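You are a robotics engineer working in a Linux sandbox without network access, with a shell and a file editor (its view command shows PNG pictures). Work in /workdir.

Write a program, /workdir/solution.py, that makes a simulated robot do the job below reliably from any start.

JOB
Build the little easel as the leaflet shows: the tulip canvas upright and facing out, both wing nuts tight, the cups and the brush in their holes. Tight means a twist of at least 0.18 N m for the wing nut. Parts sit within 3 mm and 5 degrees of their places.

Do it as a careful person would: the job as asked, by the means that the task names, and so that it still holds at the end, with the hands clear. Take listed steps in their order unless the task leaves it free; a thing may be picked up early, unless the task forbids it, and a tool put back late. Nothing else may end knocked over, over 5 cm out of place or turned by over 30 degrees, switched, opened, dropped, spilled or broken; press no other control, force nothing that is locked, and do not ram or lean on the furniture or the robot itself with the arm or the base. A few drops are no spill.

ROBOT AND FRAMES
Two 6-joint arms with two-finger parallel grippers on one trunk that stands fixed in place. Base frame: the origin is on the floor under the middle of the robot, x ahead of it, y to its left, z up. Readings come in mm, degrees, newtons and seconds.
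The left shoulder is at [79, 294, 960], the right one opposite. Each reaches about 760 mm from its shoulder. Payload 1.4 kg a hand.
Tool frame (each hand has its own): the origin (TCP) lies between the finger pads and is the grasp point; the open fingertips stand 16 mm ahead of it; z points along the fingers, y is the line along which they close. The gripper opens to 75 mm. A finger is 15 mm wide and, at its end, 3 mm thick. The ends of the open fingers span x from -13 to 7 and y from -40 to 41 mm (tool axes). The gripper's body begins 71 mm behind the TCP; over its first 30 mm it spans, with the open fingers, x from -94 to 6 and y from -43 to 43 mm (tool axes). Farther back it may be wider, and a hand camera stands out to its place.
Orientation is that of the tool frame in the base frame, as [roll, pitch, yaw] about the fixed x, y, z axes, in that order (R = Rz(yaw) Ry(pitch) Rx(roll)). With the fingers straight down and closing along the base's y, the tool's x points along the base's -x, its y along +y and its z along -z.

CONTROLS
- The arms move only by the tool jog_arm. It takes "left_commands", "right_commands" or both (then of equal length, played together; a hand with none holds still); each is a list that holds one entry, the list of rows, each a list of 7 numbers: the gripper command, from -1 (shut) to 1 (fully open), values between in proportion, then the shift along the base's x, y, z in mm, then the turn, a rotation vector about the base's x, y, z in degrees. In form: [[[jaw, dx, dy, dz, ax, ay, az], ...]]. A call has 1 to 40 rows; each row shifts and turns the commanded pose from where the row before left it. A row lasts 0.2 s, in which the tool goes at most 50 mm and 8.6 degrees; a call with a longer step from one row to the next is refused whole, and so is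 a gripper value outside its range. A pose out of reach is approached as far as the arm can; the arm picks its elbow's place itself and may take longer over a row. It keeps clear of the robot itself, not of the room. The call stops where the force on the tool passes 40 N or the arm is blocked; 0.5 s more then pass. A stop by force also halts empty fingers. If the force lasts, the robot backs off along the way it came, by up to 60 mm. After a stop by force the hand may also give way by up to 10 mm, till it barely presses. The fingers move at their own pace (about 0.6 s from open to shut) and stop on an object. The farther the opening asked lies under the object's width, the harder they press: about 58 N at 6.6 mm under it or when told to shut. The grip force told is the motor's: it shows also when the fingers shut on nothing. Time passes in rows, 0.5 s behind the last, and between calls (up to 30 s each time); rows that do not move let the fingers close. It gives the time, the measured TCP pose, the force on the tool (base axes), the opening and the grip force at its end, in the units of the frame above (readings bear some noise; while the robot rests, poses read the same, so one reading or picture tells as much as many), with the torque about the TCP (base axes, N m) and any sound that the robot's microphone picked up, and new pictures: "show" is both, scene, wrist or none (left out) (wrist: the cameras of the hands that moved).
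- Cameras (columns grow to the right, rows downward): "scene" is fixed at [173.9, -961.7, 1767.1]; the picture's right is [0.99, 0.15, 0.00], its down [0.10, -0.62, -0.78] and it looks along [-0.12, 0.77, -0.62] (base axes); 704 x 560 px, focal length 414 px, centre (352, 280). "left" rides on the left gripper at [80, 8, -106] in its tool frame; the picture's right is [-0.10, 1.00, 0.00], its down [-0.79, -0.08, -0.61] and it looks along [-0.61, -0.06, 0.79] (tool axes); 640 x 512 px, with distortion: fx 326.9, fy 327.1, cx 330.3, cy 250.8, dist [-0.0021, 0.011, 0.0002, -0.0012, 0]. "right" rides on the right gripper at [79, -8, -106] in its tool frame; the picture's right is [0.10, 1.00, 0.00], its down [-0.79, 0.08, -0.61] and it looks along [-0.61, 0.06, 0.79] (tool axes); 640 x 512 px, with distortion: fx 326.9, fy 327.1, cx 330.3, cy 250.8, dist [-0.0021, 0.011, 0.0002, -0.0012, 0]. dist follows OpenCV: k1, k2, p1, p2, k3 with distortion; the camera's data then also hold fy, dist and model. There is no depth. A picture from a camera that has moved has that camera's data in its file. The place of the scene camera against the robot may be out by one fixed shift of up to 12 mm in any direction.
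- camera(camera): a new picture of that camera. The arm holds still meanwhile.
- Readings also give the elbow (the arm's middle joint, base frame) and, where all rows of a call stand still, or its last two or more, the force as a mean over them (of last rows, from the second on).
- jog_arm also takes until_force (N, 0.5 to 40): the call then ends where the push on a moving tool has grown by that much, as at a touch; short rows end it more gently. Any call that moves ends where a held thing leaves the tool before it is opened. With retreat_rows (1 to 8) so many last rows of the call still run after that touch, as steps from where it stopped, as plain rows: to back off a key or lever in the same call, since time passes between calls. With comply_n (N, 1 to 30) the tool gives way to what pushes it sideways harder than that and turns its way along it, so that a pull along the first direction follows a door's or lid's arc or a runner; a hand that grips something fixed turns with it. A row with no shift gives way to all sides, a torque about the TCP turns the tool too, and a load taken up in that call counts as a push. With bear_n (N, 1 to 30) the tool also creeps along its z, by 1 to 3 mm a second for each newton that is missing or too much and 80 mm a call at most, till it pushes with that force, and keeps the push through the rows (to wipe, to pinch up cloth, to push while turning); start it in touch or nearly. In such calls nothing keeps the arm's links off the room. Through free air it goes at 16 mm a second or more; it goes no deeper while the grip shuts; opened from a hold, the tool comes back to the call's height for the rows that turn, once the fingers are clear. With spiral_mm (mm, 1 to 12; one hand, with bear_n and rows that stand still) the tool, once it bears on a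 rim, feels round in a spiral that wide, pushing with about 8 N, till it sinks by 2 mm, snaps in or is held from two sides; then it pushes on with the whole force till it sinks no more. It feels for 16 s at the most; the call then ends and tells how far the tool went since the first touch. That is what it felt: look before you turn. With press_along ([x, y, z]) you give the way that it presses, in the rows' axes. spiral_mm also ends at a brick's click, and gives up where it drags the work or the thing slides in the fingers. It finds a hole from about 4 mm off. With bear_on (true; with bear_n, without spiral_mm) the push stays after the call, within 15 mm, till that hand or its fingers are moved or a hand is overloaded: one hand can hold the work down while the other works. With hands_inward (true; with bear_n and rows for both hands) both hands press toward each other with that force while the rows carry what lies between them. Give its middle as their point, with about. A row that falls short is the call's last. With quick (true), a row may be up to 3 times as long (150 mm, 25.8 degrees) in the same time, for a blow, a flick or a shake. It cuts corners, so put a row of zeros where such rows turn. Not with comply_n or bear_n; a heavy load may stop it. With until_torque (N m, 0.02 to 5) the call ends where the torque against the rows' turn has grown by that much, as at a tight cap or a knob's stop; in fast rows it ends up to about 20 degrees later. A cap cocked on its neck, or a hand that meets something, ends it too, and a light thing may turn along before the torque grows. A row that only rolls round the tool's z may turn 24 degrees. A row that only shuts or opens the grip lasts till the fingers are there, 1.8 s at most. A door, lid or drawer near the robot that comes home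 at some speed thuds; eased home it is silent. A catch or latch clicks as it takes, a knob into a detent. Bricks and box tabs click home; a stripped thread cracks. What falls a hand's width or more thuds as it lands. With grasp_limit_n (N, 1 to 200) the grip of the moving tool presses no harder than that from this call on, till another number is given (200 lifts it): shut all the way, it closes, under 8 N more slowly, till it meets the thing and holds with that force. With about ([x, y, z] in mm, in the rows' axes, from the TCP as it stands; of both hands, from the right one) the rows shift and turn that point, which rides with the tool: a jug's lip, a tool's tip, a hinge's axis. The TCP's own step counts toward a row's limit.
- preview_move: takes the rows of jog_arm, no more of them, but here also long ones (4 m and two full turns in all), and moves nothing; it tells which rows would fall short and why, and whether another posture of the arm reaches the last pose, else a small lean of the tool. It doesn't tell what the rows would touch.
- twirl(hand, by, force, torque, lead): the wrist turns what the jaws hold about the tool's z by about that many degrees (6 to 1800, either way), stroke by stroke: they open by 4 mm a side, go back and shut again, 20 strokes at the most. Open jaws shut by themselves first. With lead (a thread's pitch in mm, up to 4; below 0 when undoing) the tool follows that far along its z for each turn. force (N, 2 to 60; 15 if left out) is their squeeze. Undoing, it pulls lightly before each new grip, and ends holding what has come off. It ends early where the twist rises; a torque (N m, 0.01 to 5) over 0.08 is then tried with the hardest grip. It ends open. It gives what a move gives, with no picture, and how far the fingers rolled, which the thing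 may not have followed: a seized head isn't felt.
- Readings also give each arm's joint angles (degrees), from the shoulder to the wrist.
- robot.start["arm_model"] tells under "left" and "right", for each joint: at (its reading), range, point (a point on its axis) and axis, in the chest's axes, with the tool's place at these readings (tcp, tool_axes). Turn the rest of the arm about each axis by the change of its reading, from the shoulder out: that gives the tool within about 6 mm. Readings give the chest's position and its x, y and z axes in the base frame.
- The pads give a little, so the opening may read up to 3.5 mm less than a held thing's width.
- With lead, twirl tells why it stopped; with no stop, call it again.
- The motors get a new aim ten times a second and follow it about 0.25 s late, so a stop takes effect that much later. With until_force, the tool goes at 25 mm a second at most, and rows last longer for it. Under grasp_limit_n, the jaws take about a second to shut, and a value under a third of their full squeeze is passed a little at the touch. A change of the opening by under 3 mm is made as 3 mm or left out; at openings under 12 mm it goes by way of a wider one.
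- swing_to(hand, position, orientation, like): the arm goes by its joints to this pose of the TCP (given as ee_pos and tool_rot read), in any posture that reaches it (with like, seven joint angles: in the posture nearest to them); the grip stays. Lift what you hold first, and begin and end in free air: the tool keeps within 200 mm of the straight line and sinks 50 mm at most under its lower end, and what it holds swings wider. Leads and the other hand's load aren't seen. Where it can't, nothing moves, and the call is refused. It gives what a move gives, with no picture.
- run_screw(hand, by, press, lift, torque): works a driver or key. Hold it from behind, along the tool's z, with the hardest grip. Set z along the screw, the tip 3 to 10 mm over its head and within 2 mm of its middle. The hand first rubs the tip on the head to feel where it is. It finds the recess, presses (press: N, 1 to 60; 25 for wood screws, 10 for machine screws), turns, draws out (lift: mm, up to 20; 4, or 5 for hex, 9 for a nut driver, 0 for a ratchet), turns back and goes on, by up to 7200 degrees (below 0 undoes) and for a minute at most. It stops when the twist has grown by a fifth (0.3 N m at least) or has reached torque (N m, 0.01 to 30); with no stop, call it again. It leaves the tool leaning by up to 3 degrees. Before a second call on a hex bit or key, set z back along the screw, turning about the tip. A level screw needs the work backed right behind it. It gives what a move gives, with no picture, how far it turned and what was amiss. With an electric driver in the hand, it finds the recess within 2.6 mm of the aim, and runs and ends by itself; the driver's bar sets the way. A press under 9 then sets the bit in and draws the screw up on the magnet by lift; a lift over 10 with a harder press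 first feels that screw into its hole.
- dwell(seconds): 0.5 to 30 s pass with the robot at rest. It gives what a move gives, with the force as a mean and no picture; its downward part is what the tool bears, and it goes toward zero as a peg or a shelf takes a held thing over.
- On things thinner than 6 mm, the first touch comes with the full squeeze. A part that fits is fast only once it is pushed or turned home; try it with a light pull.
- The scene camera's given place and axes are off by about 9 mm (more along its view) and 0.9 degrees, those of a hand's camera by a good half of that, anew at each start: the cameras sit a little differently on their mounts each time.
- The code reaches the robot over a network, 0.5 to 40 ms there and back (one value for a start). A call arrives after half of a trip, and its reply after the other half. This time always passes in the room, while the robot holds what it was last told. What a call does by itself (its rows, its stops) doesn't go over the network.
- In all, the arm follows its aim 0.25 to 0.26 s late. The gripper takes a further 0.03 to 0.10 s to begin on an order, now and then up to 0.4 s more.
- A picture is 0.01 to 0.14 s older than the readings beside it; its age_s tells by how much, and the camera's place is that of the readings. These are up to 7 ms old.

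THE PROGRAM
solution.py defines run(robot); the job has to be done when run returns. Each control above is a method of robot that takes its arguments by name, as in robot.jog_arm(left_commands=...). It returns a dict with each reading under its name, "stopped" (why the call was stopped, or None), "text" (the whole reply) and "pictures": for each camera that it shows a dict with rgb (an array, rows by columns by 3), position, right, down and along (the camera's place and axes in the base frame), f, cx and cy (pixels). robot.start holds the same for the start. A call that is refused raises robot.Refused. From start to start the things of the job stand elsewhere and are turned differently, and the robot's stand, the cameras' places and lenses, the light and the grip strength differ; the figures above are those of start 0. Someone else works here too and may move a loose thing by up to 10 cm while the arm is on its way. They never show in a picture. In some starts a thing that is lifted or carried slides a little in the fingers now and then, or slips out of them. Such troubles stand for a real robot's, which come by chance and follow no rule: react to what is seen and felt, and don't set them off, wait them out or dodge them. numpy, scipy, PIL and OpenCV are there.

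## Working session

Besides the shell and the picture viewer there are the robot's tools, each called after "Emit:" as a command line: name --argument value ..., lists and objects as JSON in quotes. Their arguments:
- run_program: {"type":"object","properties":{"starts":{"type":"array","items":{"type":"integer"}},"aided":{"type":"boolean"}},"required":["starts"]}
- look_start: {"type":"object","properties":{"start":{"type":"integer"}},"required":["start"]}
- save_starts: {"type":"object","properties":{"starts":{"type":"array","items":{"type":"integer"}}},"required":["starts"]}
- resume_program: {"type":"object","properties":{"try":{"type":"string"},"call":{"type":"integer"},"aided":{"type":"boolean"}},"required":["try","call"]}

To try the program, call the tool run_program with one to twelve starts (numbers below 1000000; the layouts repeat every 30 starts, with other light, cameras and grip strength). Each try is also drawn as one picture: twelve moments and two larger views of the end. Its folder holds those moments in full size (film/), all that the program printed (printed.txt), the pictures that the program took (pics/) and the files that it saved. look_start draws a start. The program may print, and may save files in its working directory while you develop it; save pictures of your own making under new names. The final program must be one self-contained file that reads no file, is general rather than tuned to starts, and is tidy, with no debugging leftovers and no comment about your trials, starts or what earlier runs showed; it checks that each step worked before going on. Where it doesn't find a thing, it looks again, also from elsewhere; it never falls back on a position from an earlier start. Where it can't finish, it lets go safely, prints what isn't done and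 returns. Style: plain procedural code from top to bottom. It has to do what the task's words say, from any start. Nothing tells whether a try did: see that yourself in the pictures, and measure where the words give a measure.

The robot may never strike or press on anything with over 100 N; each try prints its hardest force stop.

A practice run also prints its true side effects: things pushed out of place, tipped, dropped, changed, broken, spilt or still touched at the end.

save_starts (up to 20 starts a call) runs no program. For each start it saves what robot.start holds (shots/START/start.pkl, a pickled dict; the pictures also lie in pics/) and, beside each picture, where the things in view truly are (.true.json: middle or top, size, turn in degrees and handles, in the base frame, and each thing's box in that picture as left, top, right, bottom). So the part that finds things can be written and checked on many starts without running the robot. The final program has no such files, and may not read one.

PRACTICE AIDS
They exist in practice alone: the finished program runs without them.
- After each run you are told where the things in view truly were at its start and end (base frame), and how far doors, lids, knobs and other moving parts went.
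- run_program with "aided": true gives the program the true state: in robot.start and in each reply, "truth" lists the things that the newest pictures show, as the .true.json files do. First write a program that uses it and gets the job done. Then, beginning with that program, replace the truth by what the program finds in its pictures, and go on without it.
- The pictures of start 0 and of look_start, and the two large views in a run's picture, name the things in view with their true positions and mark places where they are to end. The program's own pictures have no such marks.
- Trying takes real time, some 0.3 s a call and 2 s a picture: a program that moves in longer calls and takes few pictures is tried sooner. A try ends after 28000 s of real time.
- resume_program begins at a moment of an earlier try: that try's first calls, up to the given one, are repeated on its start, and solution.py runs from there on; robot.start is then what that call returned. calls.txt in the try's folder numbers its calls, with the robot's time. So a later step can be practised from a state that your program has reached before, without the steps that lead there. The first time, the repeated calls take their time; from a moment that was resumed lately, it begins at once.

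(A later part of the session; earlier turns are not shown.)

Emit:
run_program --starts '[323,325,315,330,311,318,321,339,326,329]' --aided true

```text
start 323: the program ran to its end; ended at 2334 s after 1151 calls; force stops 0; side effects: none; picture: runs/055_start323/film.png
truly, at the start (base frame, mm): easel base middle [390.0, 20.0, 753.0], turned -90.0 degrees; canvas ledge middle [403.0, -341.0, 753.0], turned 91.0 degrees; tulip canvas middle [475.0, 260.0, 790.0], turned -90.0 degrees; canvas clamp middle [387.0, 348.0, 746.0], turned -85.0 degrees; easel crossbar middle [265.0, -240.0, 746.0], turned -97.0 degrees; red paintbrush middle [465.0, -180.0, 809.0], turned -90.0 degrees; easel upright middle [299.0, 295.0, 748.0], turned 89.0 degrees; ledge peg middle [402.0, 195.0, 747.0], turned -142.0 degrees; washer middle [457.0, -236.0, 757.0], turned -92.0 degrees; dipper cup middle [520.0, -79.0, 761.0], turned 22.0 degrees; easel upright middle [229.0, 330.0, 748.0], turned 91.0 degrees; ledge peg middle [222.0, 162.0, 747.0], turned -65.0 degrees; washer middle [465.0, -280.0, 757.0], turned -90.0 degrees; dipper cup middle [274.0, -393.0, 761.0], turned 113.0 degrees; wing nut middle [239.0, -18.0, 748.0], turned 86.0 degrees; wing nut middle [280.0, 19.0, 748.0], turned -83.0 degrees
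truly, at the end (base frame, mm): easel base middle [402.0, 78.0, 753.0], turned -71.0 degrees; canvas ledge middle [425.0, 85.0, 808.0], turned -70.0 degrees; tulip canvas middle [417.0, 84.0, 853.0], turned -70.0 degrees; canvas clamp middle [421.0, 84.0, 904.0], turned -71.0 degrees; easel crossbar middle [436.0, 89.0, 932.0], turned -70.0 degrees; red paintbrush middle [391.0, -36.0, 811.0], turned 1.0 degrees; easel upright middle [453.0, 37.0, 848.0], turned 107.0 degrees; ledge peg middle [408.0, 138.0, 788.0], turned -72.0 degrees; dipper cup middle [341.0, 104.0, 767.0], turned 40.0 degrees; easel upright middle [417.0, 141.0, 849.0], turned 109.0 degrees; ledge peg middle [445.0, 35.0, 788.0], turned -72.0 degrees; washer middle [416.0, 140.0, 939.0], turned -36.0 degrees; dipper cup middle [370.0, 18.0, 767.0], turned -137.0 degrees; wing nut middle [417.0, 141.0, 948.0], turned 142.0 degrees; wing nut middle [453.0, 37.0, 948.0], turned -168.0 degrees
The easel is built.
calls 1151 cpu 339

start 325: the program ran to its end; ended at 2038 s after 1041 calls; force stops 0; side effects: none; picture: runs/055_start325/film.png
truly, at the start (base frame, mm): easel base middle [497.0, -25.0, 753.0], turned -93.0 degrees; canvas ledge middle [460.0, -294.0, 753.0], turned -104.0 degrees; tulip canvas middle [575.0, 210.0, 790.0], turned -90.0 degrees; canvas clamp middle [487.0, 289.0, 746.0], turned -77.0 degrees; easel crossbar middle [615.0, -430.0, 746.0], turned -96.0 degrees; red paintbrush middle [565.0, -230.0, 809.0], turned -90.0 degrees; easel upright middle [397.0, 225.0, 748.0], turned 94.0 degrees; ledge peg middle [359.0, 0.0, 747.0], turned -122.0 degrees; washer middle [558.0, -285.0, 757.0], turned -94.0 degrees; dipper cup middle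 [314.0, -226.0, 761.0], turned 80.0 degrees; easel upright middle [320.0, 270.0, 748.0], turned 90.0 degrees; ledge peg middle [340.0, 112.0, 747.0], turned 172.0 degrees; washer middle [565.0, -330.0, 757.0], turned -90.0 degrees; dipper cup middle [400.0, -454.0, 761.0], turned -121.0 degrees; wing nut middle [625.0, -120.0, 748.0], turned 60.0 degrees; wing nut middle [272.0, -49.0, 748.0], turned 156.0 degrees
truly, at the end (base frame, mm): easel base middle [402.0, -40.0, 753.0], turned -85.0 degrees; canvas ledge middle [426.0, -38.0, 807.0], turned -85.0 degrees; tulip canvas middle [417.0, -38.0, 853.0], turned -85.0 degrees; canvas clamp middle [421.0, -38.0, 904.0], turned -85.0 degrees; easel crossbar middle [437.0, -36.0, 932.0], turned 96.0 degrees; red paintbrush middle [363.0, -146.0, 811.0], turned -69.0 degrees; ledge peg middle [432.0, -92.0, 788.0], turned -86.0 degrees; washer middle [441.0, -91.0, 939.0], turned -5.0 degrees; dipper cup middle [357.0, -89.0, 767.0], turned 130.0 degrees; easel upright middle [442.0, -91.0, 849.0], turned 93.0 degrees; dipper cup middle [349.0, 0.0, 767.0], turned -119.0 degrees; wing nut middle [441.0, -91.0, 948.0], turned 18.0 degrees
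The easel is built.
calls 1041 cpu 165

start 315: the program ran to its end; ended at 2041 s after 1083 calls; force stops 0; side effects: none; picture: runs/055_start315/film.png
truly, at the start (base frame, mm): easel base middle [440.0, 120.0, 753.0], turned -90.0 degrees; canvas ledge middle [438.0, -138.0, 753.0], turned -96.0 degrees; tulip canvas middle [525.0, 360.0, 790.0], turned -90.0 degrees; canvas clamp middle [437.0, 377.0, 746.0], turned 87.0 degrees; easel crossbar middle [278.0, -228.0, 746.0], turned -152.0 degrees; red paintbrush middle [515.0, -80.0, 809.0], turned -90.0 degrees; easel upright middle [354.0, 381.0, 748.0], turned 94.0 degrees; ledge peg middle [288.0, 31.0, 747.0], turned 47.0 degrees; washer middle [515.0, -135.0, 757.0], turned -90.0 degrees; dipper cup middle [271.0, -116.0, 761.0], turned -108.0 degrees; easel upright middle [252.0, 355.0, 748.0], turned 73.0 degrees; ledge peg middle [569.0, 63.0, 747.0], turned 107.0 degrees; washer middle [515.0, -180.0, 757.0], turned -90.0 degrees; dipper cup middle [601.0, -222.0, 761.0], turned 170.0 degrees; wing nut middle [267.0, 120.0, 748.0], turned 157.0 degrees; wing nut middle [368.0, -312.0, 748.0], turned 39.0 degrees
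truly, at the end (base frame, mm): easel base middle [394.0, 93.0, 753.0], turned -84.0 degrees; canvas ledge middle [418.0, 96.0, 808.0], turned -84.0 degrees; tulip canvas middle [410.0, 96.0, 853.0], turned -84.0 degrees; canvas clamp middle [414.0, 96.0, 904.0], turned -84.0 degrees; easel crossbar middle [429.0, 97.0, 932.0], turned -83.0 degrees; red paintbrush middle [357.0, -13.0, 811.0], turned -39.0 degrees; easel upright middle [434.0, 42.0, 848.0], turned 94.0 degrees; ledge peg middle [414.0, 151.0, 788.0], turned -85.0 degrees; dipper cup middle [350.0, 43.0, 767.0], turned -177.0 degrees; easel upright middle [423.0, 151.0, 848.0], turned 95.0 degrees; ledge peg middle [425.0, 42.0, 788.0], turned -85.0 degrees; dipper cup middle [339.0, 132.0, 767.0], turned -154.0 degrees
The easel is built.
calls 1083 cpu 178

start 330: the program ran to its end; ended at 1999 s after 1024 calls; force stops 0; side effects: none; picture: runs/055_start330/film.png
truly, at the start (base frame, mm): easel base middle [482.0, 7.0, 753.0], turned -89.0 degrees; canvas ledge middle [475.0, -245.0, 753.0], turned -88.0 degrees; tulip canvas middle [575.0, 260.0, 790.0], turned -90.0 degrees; canvas clamp middle [490.0, 239.0, 746.0], turned 73.0 degrees; easel crossbar middle [344.0, -123.0, 746.0], turned -68.0 degrees; red paintbrush middle [565.0, -180.0, 809.0], turned -90.0 degrees; easel upright middle [405.0, 288.0, 748.0], turned 90.0 degrees; ledge peg middle [503.0, 370.0, 747.0], turned 92.0 degrees; washer middle [565.0, -235.0, 757.0], turned -90.0 degrees; dipper cup middle [622.0, 44.0, 761.0], turned -170.0 degrees; easel upright middle [333.0, 310.0, 748.0], turned 87.0 degrees; ledge peg middle [616.0, -47.0, 747.0], turned 160.0 degrees; washer middle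 [565.0, -280.0, 757.0], turned -90.0 degrees; dipper cup middle [301.0, -260.0, 761.0], turned 176.0 degrees; wing nut middle [303.0, 11.0, 748.0], turned 142.0 degrees; wing nut middle [633.0, -249.0, 748.0], turned -74.0 degrees
truly, at the end (base frame, mm): easel base middle [434.0, 20.0, 753.0], turned -86.0 degrees; canvas ledge middle [458.0, 22.0, 808.0], turned -85.0 degrees; tulip canvas middle [449.0, 22.0, 853.0], turned -85.0 degrees; canvas clamp middle [454.0, 22.0, 904.0], turned -85.0 degrees; easel crossbar middle [469.0, 22.0, 932.0], turned -85.0 degrees; red paintbrush middle [395.0, -86.0, 811.0], turned -68.0 degrees; easel upright middle [464.0, 77.0, 848.0], turned 93.0 degrees; ledge peg middle [464.0, -32.0, 788.0], turned -88.0 degrees; dipper cup middle [388.0, -28.0, 767.0], turned -106.0 degrees; easel upright middle [473.0, -32.0, 848.0], turned 92.0 degrees; ledge peg middle [455.0, 77.0, 788.0], turned -87.0 degrees; washer middle [464.0, 77.0, 939.0], turned -5.0 degrees; dipper cup middle [381.0, 61.0, 767.0], turned -84.0 degrees; wing nut middle [464.0, 77.0, 948.0], turned 136.0 degrees; wing nut middle [473.0, -32.0, 948.0], turned 0.0 degrees
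The easel is built.
calls 1024 cpu 170

start 311: the program ran to its end; ended at 2038 s after 1012 calls; force stops 0; side effects: none; picture: runs/055_start311/film.png
truly, at the start (base frame, mm): easel base middle [390.0, 70.0, 753.0], turned -90.0 degrees; canvas ledge middle [377.0, -185.0, 753.0], turned -94.0 degrees; tulip canvas middle [475.0, 310.0, 790.0], turned -90.0 degrees; canvas clamp middle [386.0, 338.0, 746.0], turned -97.0 degrees; easel crossbar middle [529.0, 9.0, 746.0], turned -112.0 degrees; red paintbrush middle [465.0, -130.0, 809.0], turned -90.0 degrees; easel upright middle [294.0, 318.0, 748.0], turned 88.0 degrees; ledge peg middle [203.0, 190.0, 747.0], turned 90.0 degrees; washer middle [454.0, -183.0, 757.0], turned -93.0 degrees; dipper cup middle [272.0, -202.0, 761.0], turned 39.0 degrees; easel upright middle [200.0, 340.0, 748.0], turned 96.0 degrees; ledge peg middle [236.0, -38.0, 747.0], turned 107.0 degrees; washer middle [465.0, -230.0, 757.0], turned -90.0 degrees; dipper cup middle [205.0, -281.0, 761.0], turned -68.0 degrees; wing nut middle [273.0, 43.0, 748.0], turned -148.0 degrees; wing nut middle [538.0, 120.0, 748.0], turned 76.0 degrees
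truly, at the end (base frame, mm): easel base middle [386.0, 77.0, 753.0], turned -91.0 degrees; canvas ledge middle [410.0, 76.0, 807.0], turned -90.0 degrees; tulip canvas middle [401.0, 77.0, 853.0], turned -90.0 degrees; canvas clamp middle [405.0, 76.0, 904.0], turned -90.0 degrees; easel crossbar middle [421.0, 77.0, 932.0], turned -90.0 degrees; red paintbrush middle [337.0, -26.0, 811.0], turned -29.0 degrees; easel upright middle [420.0, 21.0, 849.0], turned 87.0 degrees; ledge peg middle [410.0, 22.0, 788.0], turned -93.0 degrees; dipper cup middle [337.0, 121.0, 767.0], turned -22.0 degrees; easel upright middle [421.0, 131.0, 848.0], turned 88.0 degrees; ledge peg middle [412.0, 131.0, 788.0], turned -93.0 degrees; washer middle [421.0, 131.0, 939.0], turned -37.0 degrees; dipper cup middle [336.0, 31.0, 767.0], turned 57.0 degrees; wing nut middle [421.0, 131.0, 948.0], turned -17.0 degrees; wing nut middle [420.0, 21.0, 948.0], turned 132.0 degrees
The easel is built.
calls 1012 cpu 204

start 318: the program ran to its end; ended at 1668 s after 691 calls; force stops 0; side effects: none; picture: runs/055_start318/film.png
truly, at the start (base frame, mm): easel base middle [566.0, -47.0, 753.0], turned 88.0 degrees; canvas ledge middle [503.0, -327.0, 753.0], turned -62.0 degrees; tulip canvas middle [625.0, 210.0, 790.0], turned -90.0 degrees; canvas clamp middle [545.0, 193.0, 746.0], turned -85.0 degrees; easel crossbar middle [408.0, -32.0, 746.0], turned 120.0 degrees; red paintbrush middle [615.0, -230.0, 809.0], turned -90.0 degrees; easel upright middle [463.0, 242.0, 748.0], turned 93.0 degrees; ledge peg middle [317.0, 15.0, 747.0], turned -7.0 degrees; washer middle [615.0, -285.0, 757.0], turned -90.0 degrees; dipper cup middle [387.0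, -177.0, 761.0], turned -58.0 degrees; easel upright middle [337.0, 228.0, 748.0], turned 98.0 degrees; ledge peg middle [464.0, 114.0, 747.0], turned -92.0 degrees; washer middle [615.0, -330.0, 757.0], turned -90.0 degrees; dipper cup middle [388.0, -404.0, 761.0], turned -11.0 degrees; wing nut middle [406.0, -259.0, 748.0], turned 119.0 degrees; wing nut middle [340.0, 95.0, 748.0], turned -150.0 degrees
truly, at the end (base frame, mm): easel base middle [413.0, -13.0, 753.0], turned -105.0 degrees; canvas ledge middle [437.0, -19.0, 807.0], turned -106.0 degrees; tulip canvas middle [428.0, -16.0, 853.0], turned -106.0 degrees; canvas clamp middle [433.0, -17.0, 904.0], turned -106.0 degrees; easel crossbar middle [448.0, -22.0, 932.0], turned 74.0 degrees; red paintbrush middle [615.0, -230.0, 809.0], turned -90.0 degrees; easel upright middle [462.0, 31.0, 849.0], turned 75.0 degrees; washer middle [464.0, 34.0, 947.0], turned 0.0 degrees; dipper cup middle [387.0, -177.0, 761.0], turned -58.0 degrees; easel upright middle [432.0, -75.0, 849.0], turned 75.0 degrees; washer middle [621.0, -355.0, 748.0], turned -91.0 degrees; dipper cup middle [388.0, -404.0, 761.0], turned -11.0 degrees; wing nut middle [406.0, -259.0, 748.0], turned 119.0 degrees; wing nut middle [417.0, -330.0, 748.0], turned 134.0 degrees
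Stopped because the washer 2 is out of reach - still to be fitted: washer, washer, nut, nut, cup, cup, brush
calls 691 cpu 499

start 321: the program ran to its end; ended at 2238 s after 1128 calls; force stops 0; side effects: none; picture: runs/055_start321/film.png
truly, at the start (base frame, mm): easel base middle [440.0, -35.0, 753.0], turned 84.0 degrees; canvas ledge middle [428.0, -295.0, 753.0], turned -92.0 degrees; tulip canvas middle [525.0, 210.0, 790.0], turned -90.0 degrees; canvas clamp middle [450.0, 248.0, 746.0], turned -101.0 degrees; easel crossbar middle [287.0, -425.0, 746.0], turned -138.0 degrees; red paintbrush middle [515.0, -230.0, 809.0], turned -90.0 degrees; easel upright middle [348.0, 248.0, 748.0], turned 95.0 degrees; ledge peg middle [303.0, 106.0, 747.0], turned 153.0 degrees; washer middle [515.0, -285.0, 757.0], turned -90.0 degrees; dipper cup middle [345.0, -240.0, 761.0], turned -60.0 degrees; easel upright middle [230.0, 233.0, 748.0], turned 92.0 degrees; ledge peg middle [290.0, -174.0, 747.0], turned 51.0 degrees; dipper cup middle [573.0, -227.0, 761.0], turned -75.0 degrees; wing nut middle [239.0, -120.0, 748.0], turned -133.0 degrees; wing nut middle [311.0, 7.0, 748.0], turned 47.0 degrees
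truly, at the end (base frame, mm): easel base middle [394.0, 2.0, 753.0], turned -85.0 degrees; canvas ledge middle [418.0, 4.0, 807.0], turned -85.0 degrees; tulip canvas middle [410.0, 5.0, 853.0], turned -85.0 degrees; canvas clamp middle [414.0, 4.0, 904.0], turned -85.0 degrees; easel crossbar middle [429.0, 4.0, 932.0], turned -84.0 degrees; red paintbrush middle [356.0, -104.0, 811.0], turned -85.0 degrees; easel upright middle [434.0, -50.0, 848.0], turned 93.0 degrees; ledge peg middle [415.0, 59.0, 788.0], turned -86.0 degrees; dipper cup middle [341.0, 43.0, 767.0], turned -10.0 degrees; easel upright middle [424.0, 60.0, 848.0], turned 94.0 degrees; ledge peg middle [425.0, -50.0, 788.0], turned -87.0 degrees; dipper cup middle [349.0, -48.0, 767.0], turned 170.0 degrees
The easel is built.
calls 1128 cpu 222

start 339: the program ran to its end; ended at 2121 s after 1071 calls; force stops 0; side effects: none; picture: runs/055_start339/film.png
truly, at the start (base frame, mm): easel base middle [504.0, -12.0, 753.0], turned -90.0 degrees; canvas ledge middle [500.0, -322.0, 753.0], turned 89.0 degrees; tulip canvas middle [575.0, 260.0, 790.0], turned -90.0 degrees; canvas clamp middle [489.0, 226.0, 746.0], turned -83.0 degrees; easel crossbar middle [672.0, -325.0, 746.0], turned -40.0 degrees; red paintbrush middle [565.0, -180.0, 809.0], turned -90.0 degrees; easel upright middle [408.0, 249.0, 748.0], turned 87.0 degrees; ledge peg middle [382.0, -2.0, 747.0], turned 156.0 degrees; washer middle [573.0, -236.0, 757.0], turned -92.0 degrees; dipper cup middle [359.0, -327.0, 761.0], turned 1.0 degrees; easel upright middle [282.0, 252.0, 748.0], turned 87.0 degrees; ledge peg middle [337.0, 90.0, 747.0], turned 174.0 degrees; washer middle [565.0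, -281.0, 757.0], turned -95.0 degrees; dipper cup middle [287.0, -105.0, 761.0], turned -135.0 degrees; wing nut middle [314.0, -161.0, 748.0], turned 109.0 degrees; wing nut middle [625.0, 11.0, 748.0], turned -120.0 degrees
truly, at the end (base frame, mm): easel base middle [418.0, -21.0, 753.0], turned -99.0 degrees; canvas ledge middle [442.0, -24.0, 807.0], turned -99.0 degrees; tulip canvas middle [434.0, -21.0, 853.0], turned -99.0 degrees; canvas clamp middle [438.0, -24.0, 904.0], turned -98.0 degrees; easel crossbar middle [453.0, -27.0, 932.0], turned 82.0 degrees; red paintbrush middle [356.0, -115.0, 811.0], turned -82.0 degrees; easel upright middle [461.0, 28.0, 849.0], turned 80.0 degrees; ledge peg middle [436.0, -79.0, 788.0], turned -100.0 degrees; dipper cup middle [363.0, -57.0, 767.0], turned 68.0 degrees; easel upright middle [445.0, -80.0, 849.0], turned 79.0 degrees; ledge peg middle [452.0, 30.0, 788.0], turned -100.0 degrees; dipper cup middle [376.0, 31.0, 767.0], turned -12.0 degrees
The easel is built.
calls 1071 cpu 187

start 326: the program ran to its end; ended at 2060 s after 1039 calls; force stops 0; side effects: none; picture: runs/055_start326/film.png
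truly, at the start (base frame, mm): easel base middle [551.0, -193.0, 753.0], turned -7.0 degrees; canvas ledge middle [511.0, -548.0, 753.0], turned 158.0 degrees; tulip canvas middle [625.0, 110.0, 790.0], turned -90.0 degrees; canvas clamp middle [556.0, 104.0, 746.0], turned -93.0 degrees; easel crossbar middle [475.0, -347.0, 746.0], turned -13.0 degrees; red paintbrush middle [615.0, -330.0, 809.0], turned -90.0 degrees; easel upright middle [467.0, 137.0, 748.0], turned 81.0 degrees; ledge peg middle [407.0, -42.0, 747.0], turned 33.0 degrees; washer middle [615.0, -385.0, 757.0], turned -90.0 degrees; dipper cup middle [323.0, -128.0, 761.0], turned -16.0 degrees; easel upright middle [351.0, 165.0, 748.0], turned 101.0 degrees; ledge peg middle [353.0, -204.0, 747.0], turned 57.0 degrees; washer middle [615.0, -430.0, 757.0], turned -90.0 degrees; dipper cup middle [334.0, -478.0, 761.0], turned 153.0 degrees; wing nut middle [479.0, -66.0, 748.0], turned -157.0 degrees; wing nut middle [570.0, -417.0, 748.0], turned 107.0 degrees
truly, at the end (base frame, mm): easel base middle [412.0, -124.0, 753.0], turned -105.0 degrees; canvas ledge middle [435.0, -130.0, 808.0], turned -105.0 degrees; tulip canvas middle [427.0, -128.0, 853.0], turned -105.0 degrees; canvas clamp middle [431.0, -129.0, 904.0], turned -105.0 degrees; easel crossbar middle [447.0, -132.0, 932.0], turned 75.0 degrees; red paintbrush middle [339.0, -211.0, 811.0], turned -14.0 degrees; easel upright middle [432.0, -186.0, 848.0], turned 73.0 degrees; ledge peg middle [450.0, -77.0, 788.0], turned -106.0 degrees; washer middle [431.0, -186.0, 939.0], turned -28.0 degrees; dipper cup middle [376.0, -68.0, 767.0], turned 59.0 degrees; easel upright middle [460.0, -80.0, 849.0], turned -106.0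 degrees; ledge peg middle [423.0, -183.0, 788.0], turned -108.0 degrees; dipper cup middle [351.0, -155.0, 767.0], turned 94.0 degrees; wing nut middle [432.0, -186.0, 948.0], turned 158.0 degrees
The easel is built.
calls 1039 cpu 256

start 329: the program ran to its end; ended at 2377 s after 1185 calls; force stops 0; side effects: none; picture: runs/055_start329/film.png
truly, at the start (base frame, mm): easel base middle [490.0, 120.0, 753.0], turned -90.0 degrees; canvas ledge middle [499.0, -288.0, 753.0], turned 160.0 degrees; tulip canvas middle [575.0, 360.0, 790.0], turned -90.0 degrees; canvas clamp middle [714.0, 356.0, 746.0], turned 94.0 degrees; easel crossbar middle [426.0, -103.0, 746.0], turned -156.0 degrees; red paintbrush middle [565.0, -80.0, 809.0], turned -90.0 degrees; easel upright middle [433.0, 435.0, 748.0], turned 93.0 degrees; ledge peg middle [496.0, 367.0, 747.0], turned 12.0 degrees; washer middle [565.0, -135.0, 757.0], turned -90.0 degrees; dipper cup middle [298.0, -182.0, 761.0], turned 155.0 degrees; easel upright middle [307.0, 338.0, 748.0], turned 88.0 degrees; ledge peg middle [300.0, -2.0, 747.0], turned -9.0 degrees; washer middle [565.0, -180.0, 757.0], turned -90.0 degrees; dipper cup middle [637.0, 49.0, 761.0], turned -82.0 degrees; wing nut middle [369.0, 152.0, 748.0], turned -19.0 degrees
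truly, at the end (base frame, mm): easel base middle [405.0, 64.0, 753.0], turned -79.0 degrees; canvas ledge middle [429.0, 68.0, 807.0], turned -79.0 degrees; tulip canvas middle [420.0, 68.0, 853.0], turned -79.0 degrees; canvas clamp middle [425.0, 67.0, 904.0], turned -79.0 degrees; easel crossbar middle [439.0, 71.0, 932.0], turned -78.0 degrees; red paintbrush middle [377.0, -46.0, 811.0], turned -66.0 degrees; easel upright middle [429.0, 124.0, 849.0], turned 99.0 degrees; ledge peg middle [420.0, 123.0, 788.0], turned -81.0 degrees; dipper cup middle [348.0, 98.0, 767.0], turned 91.0 degrees; easel upright middle [450.0, 16.0, 848.0], turned 98.0 degrees; ledge peg middle [440.0, 15.0, 788.0], turned -80.0 degrees; dipper cup middle [365.0, 11.0, 767.0], turned -9.0 degrees; wing nut middle [429.0, 124.0, 946.0], turned -11.0 degrees
The easel is built.
calls 1185 cpu 249
```

```bash
cd /workdir && python tmp/fin.py 055 | cut -c1-420; for d in runs/055_*; do echo $d $(grep -c TROUBLE $d/log.txt); grep TROUBLE $d/log.txt | cut -c1-110 | head -12; done
```

```text
055_start311 15 cup0[1.9 0.8 0. ] y148 t0
055_start315 15 
055_start318 9 washe1[-3.6  2.1  8. ] y105 t62
055_start321 15 
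055_start323 15 
055_start325 15 
055_start326 15 
055_start329 15 washe1[-3.6 -1.2  7. ] y53 t60 nut1[ 0.7  0.  -2. ] y68 t0
055_start330 15 
055_start339 15 canva0[-2.5 -0.2  0. ] y0 t1
runs/055_start311 0
runs/055_start315 1
[207] TROUBLE the clamp slipped out of the fingers 
runs/055_start318 12
[121] TROUBLE the base slipped out of the fingers 
[212] TROUBLE the upright 1 is not where it was 
[611] TROUBLE the washer 2 sits too deep in the fingers to be let go on the stud 
[621] TROUBLE the washer 2 is not where it was 
[675] TROUBLE the washer 1 did not stay in its place 
[683] TROUBLE the washer 2 is out of reach 
[684] TROUBLE the washer 2 is out of reach 
[685] TROUBLE the washer 2 is out of reach 
[686] TROUBLE the washer 2 is out of reach 
[687] TROUBLE the washer 2 is out of reach 
[688] TROUBLE the washer 2 is out of reach 
[689] TROUBLE the washer 2 is out of reach 
runs/055_start321 2
[87] TROUBLE the base slipped out of the fingers 
[122] TROUBLE the base is not where it was 
runs/055_start323 3
[53] TROUBLE the base is not where it was 
[527] TROUBLE the washer 2 sits too deep in the fingers to be let go on the stud 
[599] TROUBLE the right hand was held up 
runs/055_start325 1
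[301] TROUBLE the ledge slipped out of the fingers 
runs/055_start326 1
[191] TROUBLE the upright 1 slipped out of the fingers 
runs/055_start329 2
[591] TROUBLE the washer 1 did not stay in its place 
[609] TROUBLE the fingers missed the washer 1 
runs/055_start330 2
[235] TROUBLE the peg 1 is not where it was 
[920] TROUBLE the cup 1 has slid in the fingers 
runs/055_start339 2
[307] TROUBLE the ledge is not where it was 
[509] TROUBLE the washer 2 sits too deep in the fingers to be let go on the stud 
```

```bash
cd /workdir && awk '/=== FIT washer/{f=1} f' runs/055_start329/log.txt | grep -v "^\[[0-9]*\]   fit \(base\|mate\|washer . n [0-9]* sup 0.[0-4]\)" | grep -v '!!' | grep -v "fit nut" | cut -c1-170 | awk '/=== FIT nut/{n++} n<2' | grep -v "stroke\|tighten" | awk 'length>0' | head -150
```

```text
[505] === FIT washer 2 right 5.92
[508]   fit washer 2 n 97 sup 0.93 [ 1.13 -2.54 -1.15 -0.02  0.04 -0.01]
[512]   settle 2 [-1.12  0.99  0.45]
[515]   settle 2 [0.22 0.56 0.39]
[517] gripped washer 2 18.7 16.6 [ 0.21  0.17 -2.4 ]
[518] lifted [-1.38 -0.62 -5.61 -0.07  0.27 -0.09]
[520] watch 25 [1.17 1.94] [ 363.2   251.11 1065.9 ]
[522]   fit held washer 2 n 54 sup 0.98 [ 0.2   0.06 -0.07  0.   -0.22  0.  ]
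[522]   fit washer 2 n 51 sup 0.52 [ 1.35  0.44 -2.19 -0.32 -0.    0.14]
[522] line_up [-0.43  1.26 -1.07 -0.2   0.24  0.08  0.29  0.13 -0.27  0.03 -0.21 -0.01] [0.61 0.54 0.34 0.51 0.68 0.51]
[522] leans [ 9.39 25.63 17.28 -8.26] [1.25 1.49 1.49 1.25] [1, 2, 0]
[524]   settle 1 [-2.59  2.91  0.38]
[526]   fit held washer 2 n 54 sup 0.96 [ 0.24  0.06 -0.14 -0.   -0.37  0.01]
[526] line_up [-0.56  1.01 -1.94 -0.15  0.35  0.31  0.48  0.1  -0.3   0.01 -0.36 -0.01] [0.53 0.51 0.27 0.51 0.68 0.53]
[528]   settle 1 [-0.58 -0.01 -0.19]
[529] entered? 0 -6.01
[532]   fit held washer 2 n 43 sup 0.88 [ 0.13  0.03 -0.14 -0.01 -0.35  0.01]
[532]   fit washer 2 n 57 sup 0.57 [ 3.24 -0.01 -0.72  0.04 -0.05  0.09]
[532] line_up [ 0.11  1.2  -1.28 -0.11  0.43  0.41  0.74 -0.   -0.27  0.01 -0.43  0.  ] [0.5  0.45 0.25 0.52 0.68 0.54]
[532] home? True [0.49 1.44 6.16] 1.0
[537]   fit placed washer 2 n 88 sup 0.42 [ -1.59  -1.47   1.29  -0.81  -0.53 150.  ]
[537] placed washer 2 right 0.74 88 0.42 [-1.59 -1.47  1.29] 2.52
[538]   fit placed washer 2 n 96 sup 0.6 [  0.12   0.53   0.72  -0.14  -0.3  150.  ]
[538] placed washer 2 left 0.65 96 0.6 [0.12 0.53 0.72] 0.88
[538]   TRUTH washer [-59.61  34.   181.  ] yaw 51.0 tilt 59 [935.0, 958.0]
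[538] === FIT washer 1 right 7.78
[541]   fit washer 1 n 97 sup 0.9 [ 1.4  -1.45 -0.84 -0.    0.04 -0.  ]
[545]   settle 2 [-1.39  0.98  0.07]
[548]   settle 2 [1.06 0.95 0.4 ]
[550] gripped washer 1 19.1 16.5 [ 0.97 -0.96 -2.1 ]
[551] lifted [-0.25 -1.71 -6.57 -0.37  0.53  0.06]
[553] watch 43 [0.91 1.33] [ 408.32  131.08 1087.75]
[555]   fit held washer 1 n 58 sup 0.93 [0.44 0.07 0.33 0.01 0.38 0.  ]
[555]   fit washer 1 n 73 sup 0.63 [ 1.3   0.41 -0.76 -0.14  0.21 -0.07]
[555] line_up [-0.59  0.86  0.08 -0.33  0.54  0.14  0.21  0.11 -0.65  0.    0.38 -0.01] [0.67 0.4  0.42 0.49 0.66 0.49]
[555] leans [15.26 32.67 26.71  6.69] [1.21 1.51 1.51 1.21] [1, 2, 0, 3]
[557]   settle 1 [-0.32  1.31  0.78]
[559]   fit held washer 1 n 58 sup 0.98 [ 0.44  0.08  0.15 -0.02 -0.01  0.02]
[559]   fit washer 1 n 78 sup 0.66 [ 2.25  0.63 -1.14 -0.2   0.37 -0.08]
[559] line_up [ 1.36  2.58 -0.7  -0.19  0.55  0.17  0.44  0.15 -0.64  0.03  0.01 -0.01] [0.64 0.36 0.38 0.49 0.67 0.52]
[562]   settle 2 [-0.11  0.58  2.5 ]
[563] entered? 0 -0.92
[565]   settle 0 [ 0.72 -0.07  0.02]
[567]   fit held washer 1 n 58 sup 0.96 [ 0.48  0.08  0.11 -0.03 -0.1   0.03]
[567]   fit washer 1 n 74 sup 0.69 [ 1.71  0.36 -0.85 -0.09  0.21 -0.05]
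[567] line_up [ 0.35  2.01 -0.09 -0.23  0.46  0.09  0.23  0.12 -0.57  0.05 -0.1  -0.01] [0.65 0.36 0.38 0.5  0.67 0.53]
[569]   settle 1 [ 0.57 -0.15 -1.57]
[570] entered? 1 -4.99
[573]   fit held washer 1 n 48 sup 0.79 [ 0.49  0.08  0.04 -0.03 -0.18  0.03]
[573]   fit washer 1 n 64 sup 0.86 [ 0.72  0.46 -1.39 -0.17  0.25 -0.26]
[573] line_up [ 0.99  2.2  -0.49 -0.34  0.02 -0.16  0.13  0.14 -0.52  0.04 -0.14 -0.01] [0.64 0.38 0.37 0.52 0.71 0.54]
[573] home? True [-0.48  0.38  5.85] 1.0
[578]   fit placed washer 1 n 94 sup 0.41 [ -0.79  -1.43   1.09   0.13   0.66 170.  ]
[578] placed washer 1 right 0.76 94 0.41 [-0.79 -1.43  1.09] 1.96
[579]   fit placed washer 1 n 96 sup 0.5 [  0.08  -1.45  -0.03  -0.16  -0.43 170.  ]
[579] placed washer 1 left 0.82 96 0.5 [ 0.08 -1.45 -0.03] 1.46
[581]   fit placed washer 1 n 64 sup 0.54 [  0.71  -0.33  -1.76  -0.28  -0.83 170.  ]
[581] placed washer 1 right 0.73 64 0.54 [ 0.71 -0.33 -1.76] 1.92
[583]   fit placed washer 1 n 73 sup 0.46 [  0.16   2.47  -0.81  -0.67   0.32 170.  ]
[583] placed washer 1 left 0.49 73 0.46 [ 0.16  2.47 -0.81] 2.61
[585]   fit placed washer 1 n 67 sup 0.5 [ -2.25  -0.74  -0.6   -0.56  -0.39 170.  ]
[585] placed washer 1 right 0.86 67 0.5 [-2.25 -0.74 -0.6 ] 2.45
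[587]   fit placed washer 1 n 97 sup 0.49 [ -0.7   -0.15   0.    -0.54  -0.23 170.  ]
[587] placed washer 1 left 0.9 97 0.49 [-0.7  -0.15  0.  ] 0.32
[587]   TRUTH washer [ 53.55  34.41 181.  ] yaw 81.0 tilt 58 [937.0, 957.0]
[587]   TRUTH washer [-58.63  33.81 180.  ] yaw 53.0 tilt 60 [935.0, 958.0]
[591] locate base [0.99 0.94] [0.99 0.84] [0.99 0.83] [0.99 0.6 ]
[591] TROUBLE the washer 1 did not stay in its place 
[594]   fit washer 1 n 39 sup 0.58 [ -4.49 -11.19  -0.47   0.     0.01  -0.01]
[594] locate washer 1 [0.5 0.3] [0.4 0.6] [0.36 0.3 ] [0.36 0.3 ]
[597]   fit washer 1 n 76 sup 0.68 [-3.65 -0.9  -0.14 -0.02  0.    0.01]
[597]   fit washer 1 n 106 sup 0.52 [-3.13 -2.16  0.01  0.02  0.    0.01]
[597]   fit washer 1 n 106 sup 0.51 [-0.01 -0.09 -0.04  0.02  0.01  0.01]
[597]   fit washer 1 n 105 sup 0.53 [10.13 -1.91  0.14  0.01  0.    0.01]
[597]   fit washer 1 n 105 sup 0.53 [ 0.25 -2.02  0.05  0.01 -0.    0.01]
[597]   fit washer 1 n 40 sup 0.72 [ 3.04 16.28 -0.46  0.    0.    0.  ]
[597]   fit washer 1 n 60 sup 0.66 [-0.19  1.43 -0.08  0.01  0.    0.  ]
[597]   fit washer 1 n 63 sup 0.53 [ 0.85  4.56  0.14 -0.01  0.01  0.01]
[597]   fit washer 1 n 51 sup 0.66 [  2.78 -24.96   0.93  -0.01   0.    -0.  ]
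[597]   fit washer 1 n 51 sup 0.68 [ -0.59 -14.6    0.83  -0.01   0.    -0.  ]
[597]   fit washer 1 n 46 sup 0.75 [ 2.9   7.03 -0.23  0.    0.    0.  ]
[597]   fit washer 1 n 53 sup 0.69 [ 0.02  0.37 -0.01 -0.    0.    0.  ]
[597]   fit washer 1 n 61 sup 0.65 [ -7.08 -16.92   0.43   0.02   0.     0.  ]
[597]   fit washer 1 n 61 sup 0.64 [ 0.02 -0.5   0.01  0.01  0.    0.  ]
[597]   fit washer 1 n 40 sup 0.69 [-1.12 11.81 -0.55  0.    0.    0.  ]
[597]   fit washer 1 n 51 sup 0.66 [ -7.12 -25.01   0.88  -0.01   0.    -0.  ]
[597]   fit washer 1 n 52 sup 0.69 [ 0.02 -1.4   0.09 -0.    0.    0.  ]
[597]   fit washer 1 n 46 sup 0.73 [-6.99  6.96 -0.28  0.    0.    0.  ]
[597]   fit washer 1 n 53 sup 0.69 [-0.08  0.44 -0.02 -0.    0.    0.  ]
[597]   fit washer 1 n 55 sup 0.63 [  5.99 -28.44   0.99   0.02   0.     0.01]
[597]   fit washer 1 n 45 sup 0.68 [ 0.87 -7.44  0.45 -0.01 -0.   -0.  ]
[597]   fit washer 1 n 40 sup 0.68 [  6.56 -24.75   0.98  -0.01  -0.    -0.01]
[597]   fit washer 1 n 46 sup 0.67 [ 0.55 -1.9   0.13 -0.   -0.   -0.  ]
[597]   fit washer 1 n 48 sup 0.58 [ 7.22  6.57 -0.16  0.   -0.   -0.  ]
[597]   fit washer 1 n 52 sup 0.59 [-0.02  0.5  -0.02 -0.   -0.   -0.  ]
[597]   fit washer 1 n 49 sup 0.61 [-2.64  6.42 -0.26  0.   -0.   -0.  ]
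[597]   fit washer 1 n 52 sup 0.59 [-0.14  0.63 -0.03 -0.   -0.   -0.  ]
[597]   fit washer 1 n 31 sup 0.65 [-7.56 17.01 -0.66 -0.01  0.01  0.  ]
[597]   fit washer 1 n 29 sup 0.69 [-0.8   2.52 -0.14 -0.    0.    0.  ]
[597]   fit washer 1 n 31 sup 0.65 [-7.55 16.97 -0.65 -0.01  0.01  0.01]
[597]   fit washer 1 n 29 sup 0.69 [-0.78  2.47 -0.14 -0.    0.    0.  ]
[597]   fit washer 1 n 15 sup 1.0 [ 4.48 -3.4   0.02  0.    0.    0.  ]
[597]   fit washer 1 n 15 sup 1.0 [ 4.48 -3.4   0.02  0.    0.    0.  ]
[597] locate washer 1 [0.68 0.6 ] [0.69 0.3 ] [0.69 0.3 ] [0.69 0.3 ]
[597] === FIT washer 1 left 11.38
[603]   settle 2 [ 0.47  0.02 -2.11]
[606]   settle 2 [ 0.55  0.53 -0.82]
[608] gripped washer 1 28.6 16.0 [ 2.79 -0.75 -0.96]
[609] TROUBLE the fingers missed the washer 1 
[613]   fit washer 1 n 107 sup 0.56 [-6.37  1.35 -0.04  0.01 -0.01 -0.01]
[613]   fit washer 1 n 107 sup 0.55 [-0.34 -0.05  0.2   0.01 -0.01 -0.  ]
[613]   fit washer 1 n 107 sup 0.56 [-8.55  0.37 -0.36  0.01 -0.01 -0.  ]
[613]   fit washer 1 n 18 sup 0.72 [ 2.5   1.95  0.06  0.   -0.   -0.  ]
[613]   fit washer 1 n 18 sup 0.78 [ 0.72  0.17  0.01  0.   -0.   -0.  ]
[613]   fit washer 1 n 18 sup 0.72 [ 2.5   1.95  0.06  0.   -0.   -0.  ]
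[613]   fit washer 1 n 18 sup 0.78 [ 0.72  0.17  0.01  0.   -0.   -0.  ]
[613] locate washer 1 [0.56 0.3 ] [0.55 0.3 ] [0.41 0.3 ] [0.41 0.3 ]
[616]   fit washer 1 n 53 sup 0.85 [-4.16  2.95 -1.29  0.04  0.   -0.01]
[616]   fit washer 1 n 54 sup 0.85 [-0.38  1.77 -1.09  0.04  0.01 -0.  ]
[616]   fit washer 1 n 107 sup 0.56 [-6.37  1.35 -0.04  0.01 -0.01 -0.01]
[616]   fit washer 1 n 106 sup 0.58 [ -9.   -22.98   1.96   0.01   0.01   0.  ]
[616]   fit washer 1 n 106 sup 0.55 [ -2.64 -18.12   2.57   0.     0.02   0.  ]
[616]   fit washer 1 n 42 sup 0.62 [-5.31 -2.01 -0.35  0.01 -0.02 -0.  ]
[616]   fit washer 1 n 107 sup 0.56 [-8.56  0.38 -0.36  0.01 -0.01 -0.  ]
[616]   fit washer 1 n 106 sup 0.51 [-11.69 -20.75   2.59   0.02  -0.     0.  ]
[616]   fit washer 1 n 106 sup 0.54 [-16.01   4.48  -0.81   0.01  -0.03  -0.  ]
[616]   fit washer 1 n 42 sup 0.69 [-4.03 -4.82 -0.25  0.01 -0.01 -0.  ]
[616]   fit washer 1 n 35 sup 0.8 [ 1.61 -0.22  0.07 -0.02 -0.   -0.  ]
[616]   fit washer 1 n 29 sup 0.79 [ 0.87  0.63 -0.04 -0.01 -0.   -0.  ]
[616]   fit washer 1 n 29 sup 0.72 [ 6.29  0.95  0.1  -0.01  0.   -0.  ]
[616]   fit washer 1 n 63 sup 0.59 [  1.58 -10.6    1.6    0.     0.01   0.  ]
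[616]   fit washer 1 n 63 sup 0.59 [  0.59 -15.69   1.47   0.01   0.01   0.  ]
[616]   fit washer 1 n 43 sup 0.7 [ 2.35 -3.82  0.18  0.01 -0.01 -0.  ]
[616]   fit washer 1 n 54 sup 0.74 [ 0.78 -5.27  0.82 -0.01  0.01  0.  ]
[616]   fit washer 1 n 32 sup 0.88 [ 0.45  3.51 -0.51 -0.   -0.01 -0.  ]
[616]   fit washer 1 n 29 sup 0.72 [ 5.75  1.06  0.06 -0.01 -0.   -0.  ]
[616]   fit washer 1 n 43 sup 0.7 [ 2.12 -5.85  0.17  0.01 -0.01 -0.  ]
[616]   fit washer 1 n 56 sup 0.75 [ 0.4  -6.44  0.98 -0.01  0.01  0.  ]
[616]   fit washer 1 n 61 sup 0.62 [ -9.05 -16.36   1.32   0.     0.     0.  ]
[616]   fit washer 1 n 43 sup 0.7 [ 1.67 -1.92  0.14  0.01 -0.01 -0.  ]
[616]   fit washer 1 n 54 sup 0.76 [ 0.12 -4.06  0.62 -0.02  0.01  0.  ]
[616]   fit washer 1 n 28 sup 0.82 [-7.27  2.1  -0.57  0.   -0.01 -0.  ]
[616]   fit washer 1 n 49 sup 0.51 [ 4.73 -8.61  0.92  0.    0.    0.  ]
[616]   fit washer 1 n 20 sup 0.75 [-1.23  1.6  -0.19  0.    0.    0.  ]
[616]   fit washer 1 n 18 sup 0.72 [ 2.5   1.95  0.06  0.   -0.   -0.  ]
[616]   fit washer 1 n 18 sup 0.78 [ 0.72  0.17  0.01  0.   -0.   -0.  ]
[616]   fit washer 1 n 18 sup 0.72 [ 2.5   1.95  0.06  0.   -0.   -0.  ]
[616]   fit washer 1 n 18 sup 0.78 [ 0.72  0.17  0.01  0.   -0.   -0.  ]
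[616]   fit washer 1 n 24 sup 1.0 [-0.5   0.19 -0.02  0.   -0.    0.  ]
[616]   fit washer 1 n 24 sup 1.0 [-0.5   0.19 -0.02  0.   -0.    0.  ]
```

```bash
cd /workdir && cat dev.py | head -60; grep -n "WASHER\b\|'washer'" src/models.py src/parts.py | cut -c1-260
```

```text
import sys,os,glob
os.chdir('/workdir')
for f in ('kin','vis','models','parts','ctl','plan','find'):
    if os.path.exists(f'src/{f}.py'): exec(compile(open(f'src/{f}.py').read(),f'src/{f}.py','exec'))
from tools_m import *
np.set_printoptions(precision=2,suppress=True,linewidth=180)
def campose(p): return frame(p['position'],Rotation.from_matrix(np.array([p['right'],p['down'],p['along']]).T).as_matrix())
def draw(view,items,scale=3,crop=None,pad=15,flip=True):
    im=view['rgb'][:,:,::-1].astype(np.uint8); uvs=[]
    for model,C,*o in items:
        pts,_=contour(view,model,C,*o); uvs.append(project(view,apply(C,pts)))
    if crop is None:
        a=np.vstack(uvs); crop=(max(0,int(a[:,0].min()-pad)),max(0,int(a[:,1].min()-pad)),int(a[:,0].max()+pad),int(a[:,1].max()+pad))
    im=im[crop[1]:crop[3],crop[0]:crop[2]]
    if scale>50: scale=scale/max(im.shape[:2])
    im=cv2.resize(im,None,fx=scale,fy=scale,interpolation=cv2.INTER_CUBIC)
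    for k,uv in enumerate(uvs):
        for u,v in (uv-crop[:2]+0.5)*scale-0.5: cv2.circle(im,(int(u*8),int(v*8)),8,((255,255,0),(255,0,255),(0,255,0),(0,0,255))[k%4],-1,cv2.LINE_AA,3)
    return np.ascontiguousarray(im[::-1,::-1]) if flip else im
def rectify(view,C,x0,x1,y0,y1,z,s=6,grid=10):
    g=np.stack(np.meshgrid(x0+(np.arange((x1-x0)*s))/s,y1-np.arange((y1-y0)*s)/s,[z]),-1)[:,:,0]
    im=sample(view['rgb'],project(view,apply(C,g)))[:,:,::-1].astype(np.uint8).copy(); ov=im.copy()
    for x in range(int(np.ceil(x0/grid))*grid,x1,grid):
        cv2.line(ov,((x-x0)*s,0),((x-x0)*s,9999),(255,255,255),1); cv2.putText(im,str(x),((x-x0)*s+1,10),0,0.35,(255,255,0),1)
    for y in range(int(np.ceil(y0/grid))*grid,y1,grid):
        cv2.line(ov,(0,(y1-y)*s),(9999,(y1-y)*s),(255,255,255),1); cv2.putText(im,str(y),(0,(y1-y)*s-1),0,0.35,(255,255,0),1)
    return cv2.addWeighted(im,0.75,ov,0.25,0)
import json
def run_views(d):
    """views of a run (lazy): list of dicts with 'file'"""
    vs=loadall(d+'/views.pk'); fs=[f for f in sorted(glob.glob(d+'/pics/*.png'),key=lambda f:int(os.path.basename(f).split('_')[0])) if not os.path.basename(f).startswith('000_') and ('left.png' in f or 'right.png' in f)]
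    if len(fs)!=len(vs): print("count mismatch",len(fs),len(vs)); fs=fs[-len(vs):]
    for v,f in zip(vs,fs): v['file']=f
    return vs
def full(v):
    w=make_view({'rgb':cv2.imread(v['file'])[:,:,::-1],'f':v['fx'],'fy':v['fy'],'cx':v['cx'],'cy':v['cy'],'dist':v['dist']}); w.update(v)
    w['blocked']=cover(w,gripper(round(v['opening'])),inv(v['mount']),3); return w
def rd(r,h): return frame(r[h+'_ee_pos'],Rotation.from_euler('xyz',r[h+'_tool_rot'],degrees=True).as_matrix())
def log(*a): pass
def truth_pose(t):
    c=np.array(t['centre'],float); n=t['name']; T=shift(*c)@rz(t['yaw'])
    return T
def calibrated(d,verbose=False):
    """survey views of a run, calibrated against the base (found by truth)"""
    vs=[full(v) for v in run_views(d)]
    S.clear(); S.update(sights=[],errors={h:ARM_USUAL.copy() for h in SIDE},mount={})
    for v in vs: S['mount'][v['hand']]=v['mount']
    tr={}
    for v in vs:
        for t in v['truth'] or []: tr[(t['name'],tuple(t['centre']))]=t
    b=[t for t in tr.values() if t['name']=='easel base'][0]
    S['marks']=[truth_pose(b)@shift(z=13)]
    vs=[v for v in vs if v['opening']>70]
    for rnd in range(2):
        S['sights']=[]
        for v in vs:
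            v['pose']=camera_pose(v['hand'],v['q']); C=inv(v['pose'])@S['marks'][0]
            if rnd==0: C=best_shift(v,BASE,C,45)
            r=fit(v,BASE,C,[30,30,30,8,8,8],widths=(8,6,4,2.5,1.5,1,.8))
            if verbose: print(v['n'],r['count'],round(r['support'],2))
src/models.py:57:WASHER = shape(1, rod((0, 0, 0), (0, 0, 2), 10), ring((0, 0, 2), 3.4))
src/parts.py:48:    'washer': dict(model=WASHER, askew=(), colour='steel', levels=(1,), weight=0.04, force=20, middle=(0, 0, 1), rest=shift(),
```

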